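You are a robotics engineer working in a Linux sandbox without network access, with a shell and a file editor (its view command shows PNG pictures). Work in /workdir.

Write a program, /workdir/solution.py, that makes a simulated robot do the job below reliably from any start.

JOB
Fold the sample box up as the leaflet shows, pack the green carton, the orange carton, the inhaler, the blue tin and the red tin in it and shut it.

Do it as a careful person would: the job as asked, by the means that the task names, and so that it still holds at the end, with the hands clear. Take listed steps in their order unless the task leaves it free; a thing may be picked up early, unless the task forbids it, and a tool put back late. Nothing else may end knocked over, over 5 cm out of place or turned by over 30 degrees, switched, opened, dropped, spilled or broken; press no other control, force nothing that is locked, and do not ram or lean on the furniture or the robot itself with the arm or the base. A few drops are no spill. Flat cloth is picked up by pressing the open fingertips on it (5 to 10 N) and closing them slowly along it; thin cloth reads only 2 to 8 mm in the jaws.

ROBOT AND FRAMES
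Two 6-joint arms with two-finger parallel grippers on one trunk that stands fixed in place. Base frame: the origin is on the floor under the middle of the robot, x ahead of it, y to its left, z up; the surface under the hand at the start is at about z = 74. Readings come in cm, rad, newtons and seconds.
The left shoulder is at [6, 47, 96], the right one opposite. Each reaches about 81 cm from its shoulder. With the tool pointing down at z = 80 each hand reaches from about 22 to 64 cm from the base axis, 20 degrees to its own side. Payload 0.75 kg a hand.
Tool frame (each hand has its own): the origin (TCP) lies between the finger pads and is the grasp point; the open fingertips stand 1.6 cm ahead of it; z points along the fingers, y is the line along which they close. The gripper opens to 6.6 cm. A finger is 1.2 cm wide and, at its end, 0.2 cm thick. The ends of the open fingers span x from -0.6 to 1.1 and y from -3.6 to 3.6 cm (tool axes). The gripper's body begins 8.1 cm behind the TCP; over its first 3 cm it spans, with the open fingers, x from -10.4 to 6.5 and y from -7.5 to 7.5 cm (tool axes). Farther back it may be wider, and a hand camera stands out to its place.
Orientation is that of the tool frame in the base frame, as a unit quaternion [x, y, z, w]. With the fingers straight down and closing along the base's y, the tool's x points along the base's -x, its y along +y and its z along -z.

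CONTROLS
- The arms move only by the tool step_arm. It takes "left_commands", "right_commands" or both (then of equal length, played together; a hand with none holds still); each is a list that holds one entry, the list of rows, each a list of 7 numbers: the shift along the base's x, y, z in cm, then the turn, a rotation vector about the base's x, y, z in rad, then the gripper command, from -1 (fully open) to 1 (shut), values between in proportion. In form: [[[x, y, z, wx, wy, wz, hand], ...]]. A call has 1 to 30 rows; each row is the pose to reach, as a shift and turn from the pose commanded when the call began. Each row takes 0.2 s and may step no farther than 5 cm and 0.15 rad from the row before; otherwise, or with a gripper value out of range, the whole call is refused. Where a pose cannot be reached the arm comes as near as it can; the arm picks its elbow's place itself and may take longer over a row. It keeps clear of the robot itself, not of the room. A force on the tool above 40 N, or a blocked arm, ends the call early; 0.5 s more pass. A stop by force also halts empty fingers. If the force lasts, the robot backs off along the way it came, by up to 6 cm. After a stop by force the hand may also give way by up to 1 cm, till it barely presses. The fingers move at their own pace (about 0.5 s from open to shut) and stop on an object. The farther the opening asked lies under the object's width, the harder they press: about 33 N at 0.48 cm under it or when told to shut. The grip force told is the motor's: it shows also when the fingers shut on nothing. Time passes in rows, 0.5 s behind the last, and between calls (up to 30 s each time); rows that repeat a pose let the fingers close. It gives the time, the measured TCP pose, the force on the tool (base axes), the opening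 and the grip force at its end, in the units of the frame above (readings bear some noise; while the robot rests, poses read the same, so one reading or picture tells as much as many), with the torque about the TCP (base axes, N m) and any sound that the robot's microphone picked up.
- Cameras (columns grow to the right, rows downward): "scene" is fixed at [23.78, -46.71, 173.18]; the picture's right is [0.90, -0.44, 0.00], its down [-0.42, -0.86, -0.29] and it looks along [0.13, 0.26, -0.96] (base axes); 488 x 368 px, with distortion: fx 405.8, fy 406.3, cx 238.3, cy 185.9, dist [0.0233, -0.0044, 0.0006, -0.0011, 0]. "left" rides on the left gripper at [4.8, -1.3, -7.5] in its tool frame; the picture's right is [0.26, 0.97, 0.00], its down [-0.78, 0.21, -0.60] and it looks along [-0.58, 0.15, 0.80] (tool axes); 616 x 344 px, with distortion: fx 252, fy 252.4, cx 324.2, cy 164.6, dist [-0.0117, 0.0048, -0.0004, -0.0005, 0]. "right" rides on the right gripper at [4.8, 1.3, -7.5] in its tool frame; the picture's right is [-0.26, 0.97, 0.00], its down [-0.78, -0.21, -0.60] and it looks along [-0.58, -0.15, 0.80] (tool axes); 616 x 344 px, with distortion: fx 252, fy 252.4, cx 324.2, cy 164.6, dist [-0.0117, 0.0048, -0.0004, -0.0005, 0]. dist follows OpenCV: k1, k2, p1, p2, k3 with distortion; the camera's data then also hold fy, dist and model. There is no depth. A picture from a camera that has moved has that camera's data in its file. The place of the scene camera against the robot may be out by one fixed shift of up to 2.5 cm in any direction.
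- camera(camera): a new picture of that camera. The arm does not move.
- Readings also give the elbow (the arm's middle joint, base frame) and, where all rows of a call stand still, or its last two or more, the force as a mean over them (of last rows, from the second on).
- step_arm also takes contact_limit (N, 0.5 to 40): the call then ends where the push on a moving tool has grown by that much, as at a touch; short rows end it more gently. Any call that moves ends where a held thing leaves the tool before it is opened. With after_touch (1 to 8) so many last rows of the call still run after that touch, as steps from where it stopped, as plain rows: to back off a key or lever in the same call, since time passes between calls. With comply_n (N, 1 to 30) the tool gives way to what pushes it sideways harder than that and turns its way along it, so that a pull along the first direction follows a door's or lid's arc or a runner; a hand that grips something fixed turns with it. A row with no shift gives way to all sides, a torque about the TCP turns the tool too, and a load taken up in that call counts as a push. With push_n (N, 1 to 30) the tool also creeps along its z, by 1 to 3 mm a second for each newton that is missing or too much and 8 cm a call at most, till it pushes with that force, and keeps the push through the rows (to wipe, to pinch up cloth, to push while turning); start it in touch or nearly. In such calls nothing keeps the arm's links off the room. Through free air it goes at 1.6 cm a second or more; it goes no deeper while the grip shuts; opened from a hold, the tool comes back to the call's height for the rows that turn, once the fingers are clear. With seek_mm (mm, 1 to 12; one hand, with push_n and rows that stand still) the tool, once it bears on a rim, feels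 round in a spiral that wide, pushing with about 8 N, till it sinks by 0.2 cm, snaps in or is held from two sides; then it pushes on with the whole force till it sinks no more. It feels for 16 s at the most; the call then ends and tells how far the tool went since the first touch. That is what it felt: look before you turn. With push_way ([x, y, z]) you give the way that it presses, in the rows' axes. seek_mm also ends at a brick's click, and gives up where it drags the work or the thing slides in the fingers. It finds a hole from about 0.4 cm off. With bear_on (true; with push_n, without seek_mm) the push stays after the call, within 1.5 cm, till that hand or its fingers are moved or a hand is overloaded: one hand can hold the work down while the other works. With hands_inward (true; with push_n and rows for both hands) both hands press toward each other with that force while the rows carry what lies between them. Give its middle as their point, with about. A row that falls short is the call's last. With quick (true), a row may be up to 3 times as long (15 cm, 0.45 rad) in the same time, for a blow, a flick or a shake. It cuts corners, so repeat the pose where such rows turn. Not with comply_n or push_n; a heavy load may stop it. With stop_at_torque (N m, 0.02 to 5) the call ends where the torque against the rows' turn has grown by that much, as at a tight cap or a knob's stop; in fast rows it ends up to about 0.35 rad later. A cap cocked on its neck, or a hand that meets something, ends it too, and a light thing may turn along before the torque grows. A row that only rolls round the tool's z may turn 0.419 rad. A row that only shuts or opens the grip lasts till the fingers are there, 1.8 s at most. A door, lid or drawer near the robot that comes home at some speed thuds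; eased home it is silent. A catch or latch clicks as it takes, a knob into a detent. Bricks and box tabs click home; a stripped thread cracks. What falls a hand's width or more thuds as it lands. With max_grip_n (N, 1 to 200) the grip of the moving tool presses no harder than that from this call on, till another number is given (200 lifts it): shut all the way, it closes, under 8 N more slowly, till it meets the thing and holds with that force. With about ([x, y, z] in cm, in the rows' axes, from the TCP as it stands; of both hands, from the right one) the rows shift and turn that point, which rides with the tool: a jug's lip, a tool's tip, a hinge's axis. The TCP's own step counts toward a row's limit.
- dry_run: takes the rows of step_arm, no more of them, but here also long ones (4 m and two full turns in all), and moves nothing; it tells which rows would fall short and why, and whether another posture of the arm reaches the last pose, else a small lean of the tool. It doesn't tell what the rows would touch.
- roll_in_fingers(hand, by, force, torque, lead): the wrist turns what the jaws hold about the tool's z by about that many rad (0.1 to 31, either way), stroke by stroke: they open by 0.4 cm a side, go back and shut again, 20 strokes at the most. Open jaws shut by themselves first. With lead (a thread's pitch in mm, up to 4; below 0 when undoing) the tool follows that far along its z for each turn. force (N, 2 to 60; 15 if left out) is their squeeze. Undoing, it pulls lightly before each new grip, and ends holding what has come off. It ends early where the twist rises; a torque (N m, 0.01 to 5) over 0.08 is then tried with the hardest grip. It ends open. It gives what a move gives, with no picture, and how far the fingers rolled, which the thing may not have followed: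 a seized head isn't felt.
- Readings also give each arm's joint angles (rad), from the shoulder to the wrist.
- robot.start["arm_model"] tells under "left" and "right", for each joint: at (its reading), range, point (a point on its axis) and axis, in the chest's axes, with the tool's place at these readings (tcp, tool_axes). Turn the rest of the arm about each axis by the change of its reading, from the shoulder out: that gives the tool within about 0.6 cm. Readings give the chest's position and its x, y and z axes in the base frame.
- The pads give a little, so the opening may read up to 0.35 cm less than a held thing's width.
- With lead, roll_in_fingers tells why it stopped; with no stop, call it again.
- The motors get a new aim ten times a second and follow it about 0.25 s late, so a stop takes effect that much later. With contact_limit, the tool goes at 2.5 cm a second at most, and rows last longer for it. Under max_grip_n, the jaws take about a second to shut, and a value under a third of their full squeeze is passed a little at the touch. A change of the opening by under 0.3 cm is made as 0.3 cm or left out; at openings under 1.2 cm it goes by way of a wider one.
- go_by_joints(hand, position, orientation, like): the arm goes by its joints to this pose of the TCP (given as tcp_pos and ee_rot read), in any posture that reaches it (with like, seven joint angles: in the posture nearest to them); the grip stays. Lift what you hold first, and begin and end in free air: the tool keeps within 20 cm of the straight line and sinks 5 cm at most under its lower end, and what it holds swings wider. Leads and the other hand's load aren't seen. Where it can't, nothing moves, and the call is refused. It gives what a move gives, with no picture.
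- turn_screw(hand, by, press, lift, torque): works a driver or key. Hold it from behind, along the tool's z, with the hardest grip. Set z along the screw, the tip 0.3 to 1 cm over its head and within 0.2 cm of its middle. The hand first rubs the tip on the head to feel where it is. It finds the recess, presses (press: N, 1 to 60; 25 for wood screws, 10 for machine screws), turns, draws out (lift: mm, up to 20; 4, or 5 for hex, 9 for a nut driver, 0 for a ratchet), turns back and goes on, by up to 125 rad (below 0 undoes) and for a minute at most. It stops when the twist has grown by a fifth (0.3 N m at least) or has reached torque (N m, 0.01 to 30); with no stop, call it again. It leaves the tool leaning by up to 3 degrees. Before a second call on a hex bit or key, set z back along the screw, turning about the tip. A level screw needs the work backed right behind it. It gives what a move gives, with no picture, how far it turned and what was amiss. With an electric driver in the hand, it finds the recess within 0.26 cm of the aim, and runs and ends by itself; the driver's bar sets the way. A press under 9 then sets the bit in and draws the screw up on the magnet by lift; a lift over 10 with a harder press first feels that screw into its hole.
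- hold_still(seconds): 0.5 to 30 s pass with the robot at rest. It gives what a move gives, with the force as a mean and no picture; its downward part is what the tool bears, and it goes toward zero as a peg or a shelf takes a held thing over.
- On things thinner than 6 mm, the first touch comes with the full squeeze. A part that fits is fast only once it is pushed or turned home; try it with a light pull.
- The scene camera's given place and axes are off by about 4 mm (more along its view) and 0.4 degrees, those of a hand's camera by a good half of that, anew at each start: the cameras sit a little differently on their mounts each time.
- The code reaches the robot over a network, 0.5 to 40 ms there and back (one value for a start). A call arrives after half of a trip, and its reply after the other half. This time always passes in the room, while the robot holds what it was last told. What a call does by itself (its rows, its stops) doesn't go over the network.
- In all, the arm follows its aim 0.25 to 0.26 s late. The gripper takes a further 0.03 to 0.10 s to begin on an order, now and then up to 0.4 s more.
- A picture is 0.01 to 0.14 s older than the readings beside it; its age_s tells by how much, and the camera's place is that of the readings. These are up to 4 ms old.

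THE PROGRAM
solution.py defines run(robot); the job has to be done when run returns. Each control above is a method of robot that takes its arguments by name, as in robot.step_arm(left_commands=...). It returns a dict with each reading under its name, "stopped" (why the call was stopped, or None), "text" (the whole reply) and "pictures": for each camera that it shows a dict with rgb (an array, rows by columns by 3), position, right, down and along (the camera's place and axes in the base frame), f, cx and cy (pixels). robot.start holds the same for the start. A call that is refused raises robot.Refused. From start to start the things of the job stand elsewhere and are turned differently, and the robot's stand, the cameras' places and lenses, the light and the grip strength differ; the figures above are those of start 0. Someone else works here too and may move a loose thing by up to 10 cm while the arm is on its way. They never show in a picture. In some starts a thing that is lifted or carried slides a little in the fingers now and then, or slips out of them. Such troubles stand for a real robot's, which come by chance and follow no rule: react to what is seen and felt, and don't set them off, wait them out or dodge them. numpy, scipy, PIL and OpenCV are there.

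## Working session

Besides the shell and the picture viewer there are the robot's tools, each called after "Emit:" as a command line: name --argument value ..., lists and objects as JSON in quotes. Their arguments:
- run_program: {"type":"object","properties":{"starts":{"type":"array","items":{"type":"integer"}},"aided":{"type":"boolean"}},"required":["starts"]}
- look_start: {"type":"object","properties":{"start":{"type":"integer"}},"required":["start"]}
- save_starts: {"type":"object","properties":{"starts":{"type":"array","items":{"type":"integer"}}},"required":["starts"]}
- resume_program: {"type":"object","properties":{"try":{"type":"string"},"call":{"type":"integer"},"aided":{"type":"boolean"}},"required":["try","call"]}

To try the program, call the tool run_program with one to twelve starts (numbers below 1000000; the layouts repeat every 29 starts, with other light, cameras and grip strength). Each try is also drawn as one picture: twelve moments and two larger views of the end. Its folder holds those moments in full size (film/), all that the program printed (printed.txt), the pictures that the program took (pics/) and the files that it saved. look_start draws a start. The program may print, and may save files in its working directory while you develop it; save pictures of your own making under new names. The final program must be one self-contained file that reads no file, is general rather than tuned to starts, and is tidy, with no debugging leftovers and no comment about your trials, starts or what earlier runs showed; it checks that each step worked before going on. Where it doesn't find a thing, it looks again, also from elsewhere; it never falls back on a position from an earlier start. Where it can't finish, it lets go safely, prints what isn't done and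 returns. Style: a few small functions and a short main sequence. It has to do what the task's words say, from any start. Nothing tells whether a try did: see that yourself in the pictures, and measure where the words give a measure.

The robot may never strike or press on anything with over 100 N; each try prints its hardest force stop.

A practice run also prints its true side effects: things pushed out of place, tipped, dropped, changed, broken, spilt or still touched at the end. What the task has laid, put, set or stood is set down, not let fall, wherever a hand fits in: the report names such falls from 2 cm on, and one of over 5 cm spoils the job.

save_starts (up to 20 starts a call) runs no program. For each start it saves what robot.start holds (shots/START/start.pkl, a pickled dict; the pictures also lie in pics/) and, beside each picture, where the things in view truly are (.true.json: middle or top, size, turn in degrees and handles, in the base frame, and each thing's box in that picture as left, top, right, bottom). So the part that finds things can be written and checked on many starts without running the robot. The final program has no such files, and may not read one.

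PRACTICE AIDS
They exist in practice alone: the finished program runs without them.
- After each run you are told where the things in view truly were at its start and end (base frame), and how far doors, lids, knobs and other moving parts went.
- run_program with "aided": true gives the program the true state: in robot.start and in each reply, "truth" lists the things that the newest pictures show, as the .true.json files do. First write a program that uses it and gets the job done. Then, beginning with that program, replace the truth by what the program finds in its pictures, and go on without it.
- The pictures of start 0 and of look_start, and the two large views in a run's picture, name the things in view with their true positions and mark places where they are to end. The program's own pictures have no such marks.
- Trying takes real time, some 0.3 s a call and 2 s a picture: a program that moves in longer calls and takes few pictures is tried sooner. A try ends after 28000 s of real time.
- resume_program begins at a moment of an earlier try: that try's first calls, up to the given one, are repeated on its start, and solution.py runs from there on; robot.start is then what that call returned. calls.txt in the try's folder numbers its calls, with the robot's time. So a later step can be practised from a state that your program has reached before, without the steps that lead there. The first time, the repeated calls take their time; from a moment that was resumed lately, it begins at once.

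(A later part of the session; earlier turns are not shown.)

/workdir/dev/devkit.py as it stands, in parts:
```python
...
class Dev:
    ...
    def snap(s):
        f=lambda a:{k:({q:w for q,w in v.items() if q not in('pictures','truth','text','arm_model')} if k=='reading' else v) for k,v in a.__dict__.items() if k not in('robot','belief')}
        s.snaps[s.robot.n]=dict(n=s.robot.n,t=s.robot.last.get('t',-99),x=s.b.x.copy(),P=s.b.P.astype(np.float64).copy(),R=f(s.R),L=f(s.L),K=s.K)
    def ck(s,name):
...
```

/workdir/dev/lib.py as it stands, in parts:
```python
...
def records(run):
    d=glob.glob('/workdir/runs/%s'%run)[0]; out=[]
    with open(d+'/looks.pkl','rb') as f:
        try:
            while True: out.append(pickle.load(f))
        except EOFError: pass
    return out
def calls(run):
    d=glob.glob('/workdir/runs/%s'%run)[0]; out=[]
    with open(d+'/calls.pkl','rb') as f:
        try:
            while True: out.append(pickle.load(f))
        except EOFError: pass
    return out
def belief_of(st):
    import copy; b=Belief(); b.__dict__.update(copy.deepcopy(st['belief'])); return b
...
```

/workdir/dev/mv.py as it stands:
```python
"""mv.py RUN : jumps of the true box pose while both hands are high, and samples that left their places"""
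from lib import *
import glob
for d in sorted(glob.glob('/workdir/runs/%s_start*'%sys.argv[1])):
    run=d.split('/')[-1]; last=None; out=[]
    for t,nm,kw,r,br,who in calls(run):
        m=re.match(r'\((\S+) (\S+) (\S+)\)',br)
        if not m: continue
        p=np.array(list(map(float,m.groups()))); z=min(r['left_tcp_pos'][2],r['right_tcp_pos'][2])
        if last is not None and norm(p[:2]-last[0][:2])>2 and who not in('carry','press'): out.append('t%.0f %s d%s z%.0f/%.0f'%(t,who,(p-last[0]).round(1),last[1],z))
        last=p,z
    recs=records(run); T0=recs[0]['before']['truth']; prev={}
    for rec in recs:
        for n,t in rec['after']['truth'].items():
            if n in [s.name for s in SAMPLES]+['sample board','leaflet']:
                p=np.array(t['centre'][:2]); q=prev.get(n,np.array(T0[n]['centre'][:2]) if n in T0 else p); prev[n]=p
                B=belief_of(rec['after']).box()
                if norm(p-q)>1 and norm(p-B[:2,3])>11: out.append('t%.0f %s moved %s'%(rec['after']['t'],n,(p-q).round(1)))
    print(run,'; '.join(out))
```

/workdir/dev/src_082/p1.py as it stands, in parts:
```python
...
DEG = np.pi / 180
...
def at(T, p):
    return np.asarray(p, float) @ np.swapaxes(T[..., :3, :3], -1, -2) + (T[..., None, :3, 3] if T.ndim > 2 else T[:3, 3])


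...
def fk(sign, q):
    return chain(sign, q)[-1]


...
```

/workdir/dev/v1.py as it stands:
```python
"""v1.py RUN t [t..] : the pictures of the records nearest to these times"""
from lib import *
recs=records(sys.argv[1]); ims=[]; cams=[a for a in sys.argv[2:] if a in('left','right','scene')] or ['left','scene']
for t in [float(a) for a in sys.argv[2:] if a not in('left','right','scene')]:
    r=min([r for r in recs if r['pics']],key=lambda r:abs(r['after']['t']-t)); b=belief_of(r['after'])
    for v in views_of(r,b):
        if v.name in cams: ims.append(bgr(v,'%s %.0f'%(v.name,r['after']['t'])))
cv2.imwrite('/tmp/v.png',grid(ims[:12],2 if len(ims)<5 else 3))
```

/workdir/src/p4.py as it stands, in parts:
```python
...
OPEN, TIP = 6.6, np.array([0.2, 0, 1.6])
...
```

```bash
cd /workdir/dev; python lg.py 086_start25 | cut -c1-3000; python lg.py 086_start14 | cut -c1-3000; python mv.py 086; grep -h "take" ../runs/086_*/log.txt | sed 's/np.int64//g;s/np.float64//g;s/[()]//g' | awk -F', ' '$5<0.8 || $6<0.8'
```

```text
##### 086_start25
== find the things 0
== fold the walls 60 carry (43.0 -21.0 21.4)  @42,-20,22 t79; s-  t101; s- NS=16 t122; s- NS=30 t140; s- NS=38 t160; s- NS=71 @41,-22,22 t180; B NS=80 t200; s+ FS=26 t220; s+ FS=41 @38,-24,22 t238; s+ FS=75 t258; B FFE=-8 FBE=-8 t279; B !293.4[r force at 40 N bend_over] FS=68 @34,-26,21 t298; B FS=87 t321; E ff FS=75 FFE=66 t347; straighten fside FS=87 t358; E fb FS=75 FBE=72 t384; straighten fside FS=88 t395; E nb carry (43.0 -31.5 25.0)  @43,-32,24 t408; NS=74 NBE=70 t434; straighten nside NS=80 t445; E nf NFE=70 t470; straighten nside  t483; s- top=18 t510; s- top=27 t530; s-  t547; s- top=34 @42,-34,26 t567; s- top=71(+6) t587; B top=80 t608; s- front=6 FS=80 t634; s- front=25 FS=74 NS=74 t659; s- front=40 t679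;
== lock the front wall 679 straighten fside front=33 FS=86 FFE=79(-13) t690; straighten nside FFE=77(-12) NS=81 t701; carry (39.0 -7.5 15.0) FFE=74(-9) @39,-8,14 t722;  t733; bear_on roll_over !768.1[l force at 40 N insist] squeeze_home !791.3[l force at 40 N insist] front=52 top=26(+56) inner=47(+50) FS=73(+16) FFE=75(+15) FBE=65 NS=70(+20) NFE=73(+17) @40,-10,14 share 0.51 again t872; carry (39.0 -7.5 15.0) top=26(+54) inner=47(+30) FFE=75(+19) NS=64 NFE=70(-13) t888; top=26(-30) inner=47(+30) FFE=75(+18) NFE=70(-13) t901; bear_on roll_over !936.0[l force at 40 N insist] squeeze_home FAILED in squeeze_home the tabs do not take top=30(+27) inner=70(+16) FS=86(-10) FFE=85(-17) NS=80 NFE=80(-24) @40,-13,16 t1027; carry (40.0 -7.5 10.0) top=30(+26) inner=70(+16) FFE=84(-17) NFE=80(-23) @40,-7,9 t1048; top=30(+25) inner=70(+15) FFE=84(-17) NFE=80(-23) t1060; bear_on roll_over squeeze_home !1182.6[l force at 40 N release] front=90 top=77 inner=102 FFE=90 FBE=57 NS=89 NFE=90 t1190;
== crease the lid 1190 s+ flap=26 t1217; s+ flap=44 t1234; s+ flap=68 t1253; s+ FW=32 @39,-7,3 t1279; s+ FW=84 t1299; B FW=99 t1320; carry (40.0 -7.5 5.0)  t1335; s+ NW=7 t1358; s+ NW=43 t1386; s+ NW=76 t1406; B NW=94(+11) t1426;
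== raise the lid 1426 spread_ear 1 FBE=85 NW=94(+10) t1442; spread_ear -1 NBE=88 NW=94(+9) t1456; carry (31.0 -12.0 0.0) NW=94(+9) @31,-12,0 t1469; bear_on back=42 lid=24 FW=90 NW=94(+10) t1521;
== pack the samples 1521
  1524.0 green carton (65.2 15.8 -91.0) in box (34.1 27.4 -90.2) off (0.4 0.1 -0.0) z 75.8 tilt 0
  1530.9 green carton (65.0 16.0 -91.0) in box (33.8 27.6 -90.2) off (0.2 -0.2 0.0) z 75.8 tilt 0 take green carton (-30, 20, 9, -20, -0.4, 1.3, 0.4) opening 3.52 dz 0.42 NW=94(+11) t1556;
  1555.8 green carton (35.4 -9.6 -98.7) in box (4.3 1.9 -97.3) off (0.0 -0.2 -5.7) z 75.2 tilt 0
  1555.8 orange carton (58.8 15.8 -93.0) in box (27.0 27.8 -91.6) off (0.6 0.2 -2.0) z 75.8 tilt 0
  1563.0 orange carton (58.8 16.0 -93.0) in box (27.0 28.1 -91.6) off (0.4 0.2 -2.0) z 75.8 tilt 0 take orange carton (20, 0, 0, 20, 1.2, 2.0, 0.7) opening 3.08 dz 0.07 NW=94(+11) t1584;
  1583.8 orange carton (38.3 -0.2 -177.4) in box (6.8 11.6 -175.7) off (-9.4 6.9 -87.4) z 75.2 tilt 0
  1583.8 orange carton (38.3 -0.2 -177.4) in box (6.8 11.6 -175.7) off (-9.4 6.9 -87.4) z 75.2 tilt 0
  1589.3 orange carton (33.3 -10.4 94.6) in box (2.1 1.2 96.3) off (0.8 1.9 -175.4) z 75.2 tilt 0
  1596.2 orange carton (33.3 -9.9 88.6) in box (2.1 1.7 90.3) off (0.3 1.9 178.6) z 75.2 tilt 0 take orange carton (-20, 0, 0, -20, 1.2, 2.0, 0.1) opening 0.0 dz 3.83 NW=94(+11) t1609;
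  1608.7 inhaler (52.0 15.5 -89.0) in box (20.3 27.8 -87.5) off (0.6 0.2 2.0) z 75.8 tilt 0
  1616.3 inhaler (52.0 15.5 -95.0) in box (20.3 27.8 -93.5) off (0.6 0.2 -4.0) z 75.8 tilt 0 take inhaler (-10, 0, 0, -10, 1.8, 2.0, 2.7) opening 2.36 dz 0.54 NW=94(+11) t1639;
  1639.3 inhaler (26.4 -11.3 88.5) in box (-4.6 0.2 90.1) off (-0.5 0.1 -2.5) z 75.2 tilt 0
  1639.3 blue tin (45.5 20.0 85.0) in box (13.7 32.0 86.5) off (0.3 0.4 176.0) z 75.8 tilt 0
  1643.7 blue tin (44.8 20.0 85.0) in box (12.9 31.9 86.5) off (0.3 -0.3 176.0) z 75.8 tilt 0 take blue tin (-30, 260, 0, -30, 1.0, 1.1, 1.2) opening 3.62 dz 0.17 NW=94(+11) t1666;
  1666.5 blue tin (33.7 -16.7 38.5) in box (2.9 -5.2 39.7) off (0.4 0.6 176.5) z 75.2 tilt 0
  1666.5 red tin (45.2 12.5 85.0) in box (13.8 24.2 86.3) off (0.4 0.3 176.0) z 75.8 tilt 0
  1669.7 red tin (45.0 12.5 85.0) in box (13.6 24.2 86.3) off (0.4 0.0 176.0) z 75.8 tilt 0 take red tin (-30, 220, 0, -30, 1.0, 2.0, 0.2) opening 3.24 dz 0.69 NW=94(+11) t1690;
  1690.3 red tin (28.4 -16.7 48.7) in box (-2.4 -5.2 50.0) off (0.9 0.7 -179.3) z 76.1 tilt 40
  1690.3 green carton (35.4 -9.6 -92.7) in box (4.4 2.0 -91.4) off (0.1 -0.2 0.3) z 75.2 tilt 0
  1690.3 orange carton (33.0 -9.9 90.6) in box (2.1 1.6 91.9) off (0.4 1.9 179.6) z 75.2 tilt 0
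  1690.3 inhaler (26.4 -11.1 90.5) in box (-4.6 0.3 91.8) off (-0.6 0.1 0.5) z 75.2 tilt 0
  1690.3 blue tin (33.7 -17.2 38.5) in box (2.9 -5.6 39.7) off (0.7 0.9 176.5) z 75.2 tilt 0
  1690.3 red tin (28.4 -16.4 48.7) in box (-2.4 -5.0 50.0) off (0.7 0.6 -179.3) z 76.1 tilt 40
  1690.3 green carton (35.4 -9.6 -92.7) in box (4.4 2.0 -91.4) off (0.1 -0.2 0.3) z 75.2 tilt 0
  1690.3 orange carton (33.0 -9.9 90.6) in box (2.1 1.6 91.9) off (0.4 1.9 179.6) z 75.2 tilt 0
  1690.3 inhaler (26.4 -11.1 90.5) in box (-4.6 0.3 91.8) off (-0.6 0.1 0.5) z 75.2 tilt 0
  1690.3 blue tin (33.7 -16.9 38.5) in box (2.9 -5.3 39.7) off (0.5 0.8 176.5) z 75.2 tilt 0
  1690.3 red tin (28.4 -16.7 48.7) in box (-2.4 -5.2 50.0) off (0.9 0.7 -179.3) z 76.1 tilt 40
== shut the lid 1690 lower_lid tuck_flap back=88 lid=94 flap=86 NW=94(+11) t1743;
DONE 1743

##### 086_start14
== find the things 0
== fold the walls 57 s+ FS=16 @26,-25,-9 t84; s+ FS=32 t102; s+ FS=70 t123; carry (31.0 -27.0 -10.0)  @31,-27,-9 t135; B FS=82 FFE=-5 FBE=-5 t156; carry (37.0 -33.0 0.0)  @37,-33,0 t168; s- !174.3[right reach: row 1 (row 1: the arm would meet the robot's body; short by 0.1 cm and 0.0 ra land] FAILED in stroke a move was stopped !175.0[right reach: row 1 (row 1: the arm would meet the robot's body; short by 0.6 cm and 0.017  release] FFE=0 t178; s+ NS=17 t207; s- NS=34 t232; s- NS=68 t252; carry (37.0 -33.0 0.0)  t265; B NS=79 t287; E ff carry (33.0 -33.0 0.0)  @33,-33,-0 t299; FFE=68 @34,-34,7 t325; straighten fside E fb !341.0[r held thing left the tool act] !342.1[r force at 49 N act] FBE=70 @35,-34,-2 t348; straighten fside E nb carry (36.0 -19.5 0.0)  @36,-19,-0 t362; NBE=68 t387; straighten nside E nf carry (35.0 -16.5 -10.0)  @34,-16,-10 t400; !416.9[r held thing left the tool act] NFE=76 t426; straighten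 nside  t439; s- top=13 t461; s- top=24 @34,-20,-10 t480; s- top=32 t498; s- top=76 t518; s- front=25 FS=74 @33,-23,-8 t540; s- front=45 top=66 t560;
== lock the front wall 560 straighten fside front=40 FS=81 FFE=76(-9) t572; straighten nside carry (37.0 -7.5 -30.0) FFE=76(-8) @37,-8,-28 t585;  t600;  t607; bear_on roll_over squeeze_home !704.5[heard: click, click insist] front=90 top=80 inner=99 FS=89 FFE=90 FBE=56(+11) NS=89 NFE=90 t714;
== crease the lid 714 carry (33.0 -9.0 -5.0) FBE=56(+10) @33,-9,-5 t727; s+ flap=17 FBE=56(+9) t752; s+ flap=35 t771; s+ flap=51 t788; s+ FW=31 t816; s+ FW=72 @31,-8,-11 t837; carry (32.0 -9.0 -5.0)  t848; B FW=96 t869; carry (35.0 -7.5 10.0)  @35,-7,10 t885; s+ NW=17 t908; s+ NW=27 t927; s+ NW=35 t948; s+ NW=72 t968; B NW=86 t989; B NW=94 t1010;
== raise the lid 1010 spread_ear 1 carry (31.0 -13.5 10.0)  @31,-13,10 t1027; FBE=79 t1043; spread_ear -1 NBE=90 t1057; bear_on back=42 lid=21 FBE=85 FW=90 t1106;
== pack the samples 1106 carry (32.0 -9.0 5.0) back=31(+13) lid=44(-23) FBE=83(-30) NBE=90(-11) @28,0,21 OFF(-0.1 0.7 -2.1) share 0.58 t1120;
  1123.3 green carton (54.8 21.5 -79.0) in box (32.2 10.5 -99.8) off (0.6 -0.3 1.0) z 75.8 tilt 0
  1126.0 green carton (54.8 21.8 -81.0) in box (32.3 10.7 -101.8) off (0.3 -0.2 -1.0) z 75.8 tilt 0 take green carton (0, 0, 0, 0, 1.5, 1.1, 0.7) opening 3.47 dz 0.77 back=22(+19) lid=37(-25) FBE=80(-13) NBE=90(-10) share 0.67 again t1154;
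  1158.4 green carton (32.0 3.3 -67.2) in box (4.6 2.7 -88.6) off (0.5 -0.5 0.8) z 75.2 tilt 0
  1158.4 green carton (32.0 3.3 -67.2) in box (4.6 2.7 -88.6) off (0.5 -0.5 0.8) z 75.2 tilt 0
  1163.2 green carton (32.0 3.3 -69.2) in box (4.6 2.7 -90.6) off (0.5 -0.5 -1.2) z 75.2 tilt 0 take green carton (0, 0, 0, 0, -1.6, 1.3, 0.0) opening 3.47 dz 1.06 back=21(+18) lid=37(-25) FBE=79(-12) NBE=90(-9) t1184;
  1183.9 green carton (32.1 2.5 -68.6) in box (3.6 1.7 -88.7) off (0.6 -0.5 0.4) z 75.2 tilt 0
  1183.9 orange carton (48.5 20.5 -81.0) in box (25.2 13.0 -101.1) off (0.5 -0.1 -2.0) z 75.8 tilt 0
  1187.9 orange carton (48.5 20.5 -79.0) in box (25.2 13.0 -99.1) off (0.5 -0.1 -0.0) z 75.8 tilt 0 take orange carton (0, 0, 0, 0, 1.5, 2.0, 0.7) opening 3.07 dz 0.50 back=20(+17) lid=36(-23) FBE=79(-12) t1207;
  1207.1 orange carton (30.7 1.4 108.1) in box (1.8 1.1 88.1) off (0.7 1.7 178.1) z 75.2 tilt 0
  1207.1 inhaler (42.0 18.8 -75.0) in box (18.3 13.6 -95.0) off (0.5 0.0 4.0) z 75.8 tilt 0
  1214.2 inhaler (42.0 18.8 -81.0) in box (18.3 13.6 -101.0) off (0.5 0.0 -2.0) z 75.8 tilt 0 take inhaler (0, 0, 0, 0, 1.5, 0.9, 2.5) opening 2.33 dz 0.56 back=20(+16) lid=36(-22) FBE=79(-12) t1237;
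  1237.4 inhaler (24.7 -0.9 108.0) in box (-4.7 1.1 88.0) off (-0.4 0.4 -2.0) z 75.2 tilt 0
  1237.4 blue tin (35.2 21.2 114.0) in box (12.8 18.3 94.0) off (0.8 0.7 -168.0) z 75.8 tilt 0
  1244.9 blue tin (34.0 22.2 114.0) in box (12.0 19.6 94.0) off (-0.4 -0.3 -168.0) z 75.8 tilt 0 take blue tin (-30, 0, 0, -30, 0.3, 2.0, 3.3) opening 3.63 dz 1.81 back=20(+16) lid=36(-20) FBE=79(-12) t1268;
  1268.0 blue tin (33.3 -3.2 -70.0) in box (2.6 -4.0 -90.0) off (-0.7 0.1 -168.0) z 75.2 tilt 0
  1268.0 red tin (36.0 14.2 114.0) in box (11.1 11.4 94.0) off (0.5 0.0 -167.0) z 75.8 tilt 0
  1271.3 red tin (35.8 14.2 114.0) in box (10.9 11.5 94.0) off (0.4 -0.2 -167.0) z 75.8 tilt 0 take red tin (-20, 200, 0, -20, 1.2, 1.7, 0.2) opening 3.25 dz 0.83 back=20(+15) lid=36(-19) FBE=79(-12) t1291;
  1291.2 red tin (28.7 -5.4 90.0) in box (-2.5 -4.5 70.0) off (1.1 0.3 -162.0) z 76.0 tilt 35
  1291.2 green carton (32.6 3.0 -66.6) in box (4.1 2.0 -86.7) off (0.2 -0.6 1.4) z 75.2 tilt 0
  1291.2 orange carton (30.7 1.6 108.1) in box (1.9 1.4 88.1) off (0.4 1.6 178.1) z 75.2 tilt 0
  1291.2 inhaler (24.7 -0.6 110.0) in box (-4.6 1.3 89.9) off (-0.4 0.3 -1.0) z 75.2 tilt 0
  1291.2 blue tin (33.3 -3.2 -70.0) in box (2.6 -4.0 -90.0) off (-0.7 0.1 -168.0) z 75.2 tilt 0
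  1291.2 red tin (28.7 -5.4 90.0) in box (-2.5 -4.5 70.0) off (1.1 0.3 -162.0) z 76.0 tilt 35
  1291.2 green carton (32.6 3.0 -66.6) in box (4.1 2.0 -86.7) off (0.2 -0.6 1.4) z 75.2 tilt 0
  1291.2 orange carton (30.7 1.6 108.1) in box (1.9 1.4 88.1) off (0.4 1.6 178.1) z 75.2 tilt 0
  1291.2 inhaler (24.7 -0.9 110.0) in box (-4.7 1.1 89.9) off (-0.6 0.4 -1.0) z 75.2 tilt 0
  1291.2 blue tin (33.3 -3.2 -70.0) in box (2.6 -4.0 -90.0) off (-0.7 0.1 -168.0) z 75.2 tilt 0
  1291.2 red tin (28.7 -5.4 90.0) in box (-2.5 -4.5 70.0) off (1.1 0.3 -162.0) z 76.0 tilt 35
== shut the lid 1291 carry (33.0 -10.5 10.0) back=20(+13) lid=36(-20) FBE=79(-10) @33,-11,9 t1307; lower_lid tuck_flap !1356.8[r force at 40 N lower] FAILED in tuck_flap a move was stopped back=48 lid=41 flap=63(-6) FBE=87(-18) @33,-7,8 share 0.87 again t1376; lower_lid tuck_flap back=88 lid=94 flap=85 FBE=89(-20) t1434;
DONE 1434
086_start0 
086_start11 
086_start14 t1113 travel d[-1.9  8.8 17.8] z98/82; t1010 leaflet moved [1.4 0.1]; t1120 green carton moved [0.3 1.8]; t1120 orange carton moved [-0.1  3.4]; t1120 inhaler moved [-0.7  4.8]; t1120 blue tin moved [-0.3  6.6]; t1120 red tin moved [-1.9  6.1]; t1123 sample board moved [-0.4  4.4]
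086_start15 
086_start16 
086_start17 
086_start18 
086_start19 
086_start21 t1143 green carton moved [ 2.4 -3.2]
086_start25 
086_start3 
086_start5 
> take green carton 0, 0, 0, 0, -1.6, 1.3, 0.0
> take blue tin -30, 0, 0, -30, 0.3, 2.0, 3.3
> take red tin 20, 280, 0, 20, -1.7, 0.8, 2.7
> take green carton -30, -20, -18, -20, -3.0, 1.2, 2.1
  FAILED in squeeze_home the tabs do not take
> take green carton -30, 20, 9, -20, -0.4, 1.3, 0.4
```

```bash
cd /workdir/dev; python - <<'E'
from lib import *
recs=records('086_start21'); st=min(recs,key=lambda r:abs(r['after']['t']-1130.4))['after']; b=belief_of(st); S=st['job']['seen']['green carton']
print(b.x[12:18]/DEG)
for t,nm,kw,r,br,who in calls('086_start21'):
    if 1122<t<1143:
        T=inv(S)@fk(-1,np.delete(r['left_joint angles'],2)+b.x[12:18]); w=r['left_gripper_width']
        print('%.1f'%t,who,at(T,TIP-Y*w/2),at(T,TIP+Y*w/2),T[:3,2],w,r['left_wrist_force'],r['left_joint angles'][3],re.findall('out of reach.*',r['text']))
E
python v1.py 086_start21 1130 1143 1195 1209 left
```

```text
[ 0.05  0.12  0.22 -3.16  1.02 -5.36]
1122.2 travel [ 14.28 -37.91  21.76] [  9.35 -33.59  21.46] [ 0.2   0.16 -0.97] 6.57 [5.0, -3.0, 1.1] 2.054 []
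1127.0 travel [2.7  0.54 7.19] [ 0.57 -5.33  5.17] [-0.38  0.42 -0.82] 6.57 [-2.8, 1.5, 3.1] 0.899 []
1130.4 travel [ 9.43 -9.86 19.79] [  8.29 -16.33  19.77] [ 0.  0. -1.] 6.57 [0.5, -1.0, -4.8] 0.691 []
1133.3 take [1.57 1.91 4.73] [-0.53 -3.97  2.69] [-0.37  0.42 -0.83] 6.57 [-12.3, 9.8, 2.6] 0.759 []
1134.1 land [0.36 3.03 2.92] [-1.77 -2.85  0.92] [-0.38  0.42 -0.82] 6.57 [-14.4, 10.5, 2.6] 0.592 []
1135.6 press [0.36 2.75 2.23] [-1.75 -3.17  0.31] [-0.38  0.41 -0.83] 6.57 [-13.6, 10.2, 7.8] 0.593 []
1136.3 take [0.38 3.62 3.24] [-1.78 -2.2   1.08] [-0.38  0.44 -0.81] 6.57 [-3.8, 2.4, 5.1] 0.579 []
1139.7 take [-0.69  0.72  1.98] [-0.69  0.72  1.98] [-0.38  0.45 -0.81] 0.0 [-26.1, 19.4, 9.5] 0.586 []
1140.8 let_go [-0.53  1.68  2.48] [-1.02  0.37  1.96] [-0.38  0.46 -0.8 ] 1.49 [-12.4, 8.6, 6.3] 0.585 []
1141.7 let_go [-0.62  1.2   2.57] [-1.1  -0.13  2.08] [-0.39  0.44 -0.81] 1.49 [2.6, -1.4, -6.4] 0.597 []
```

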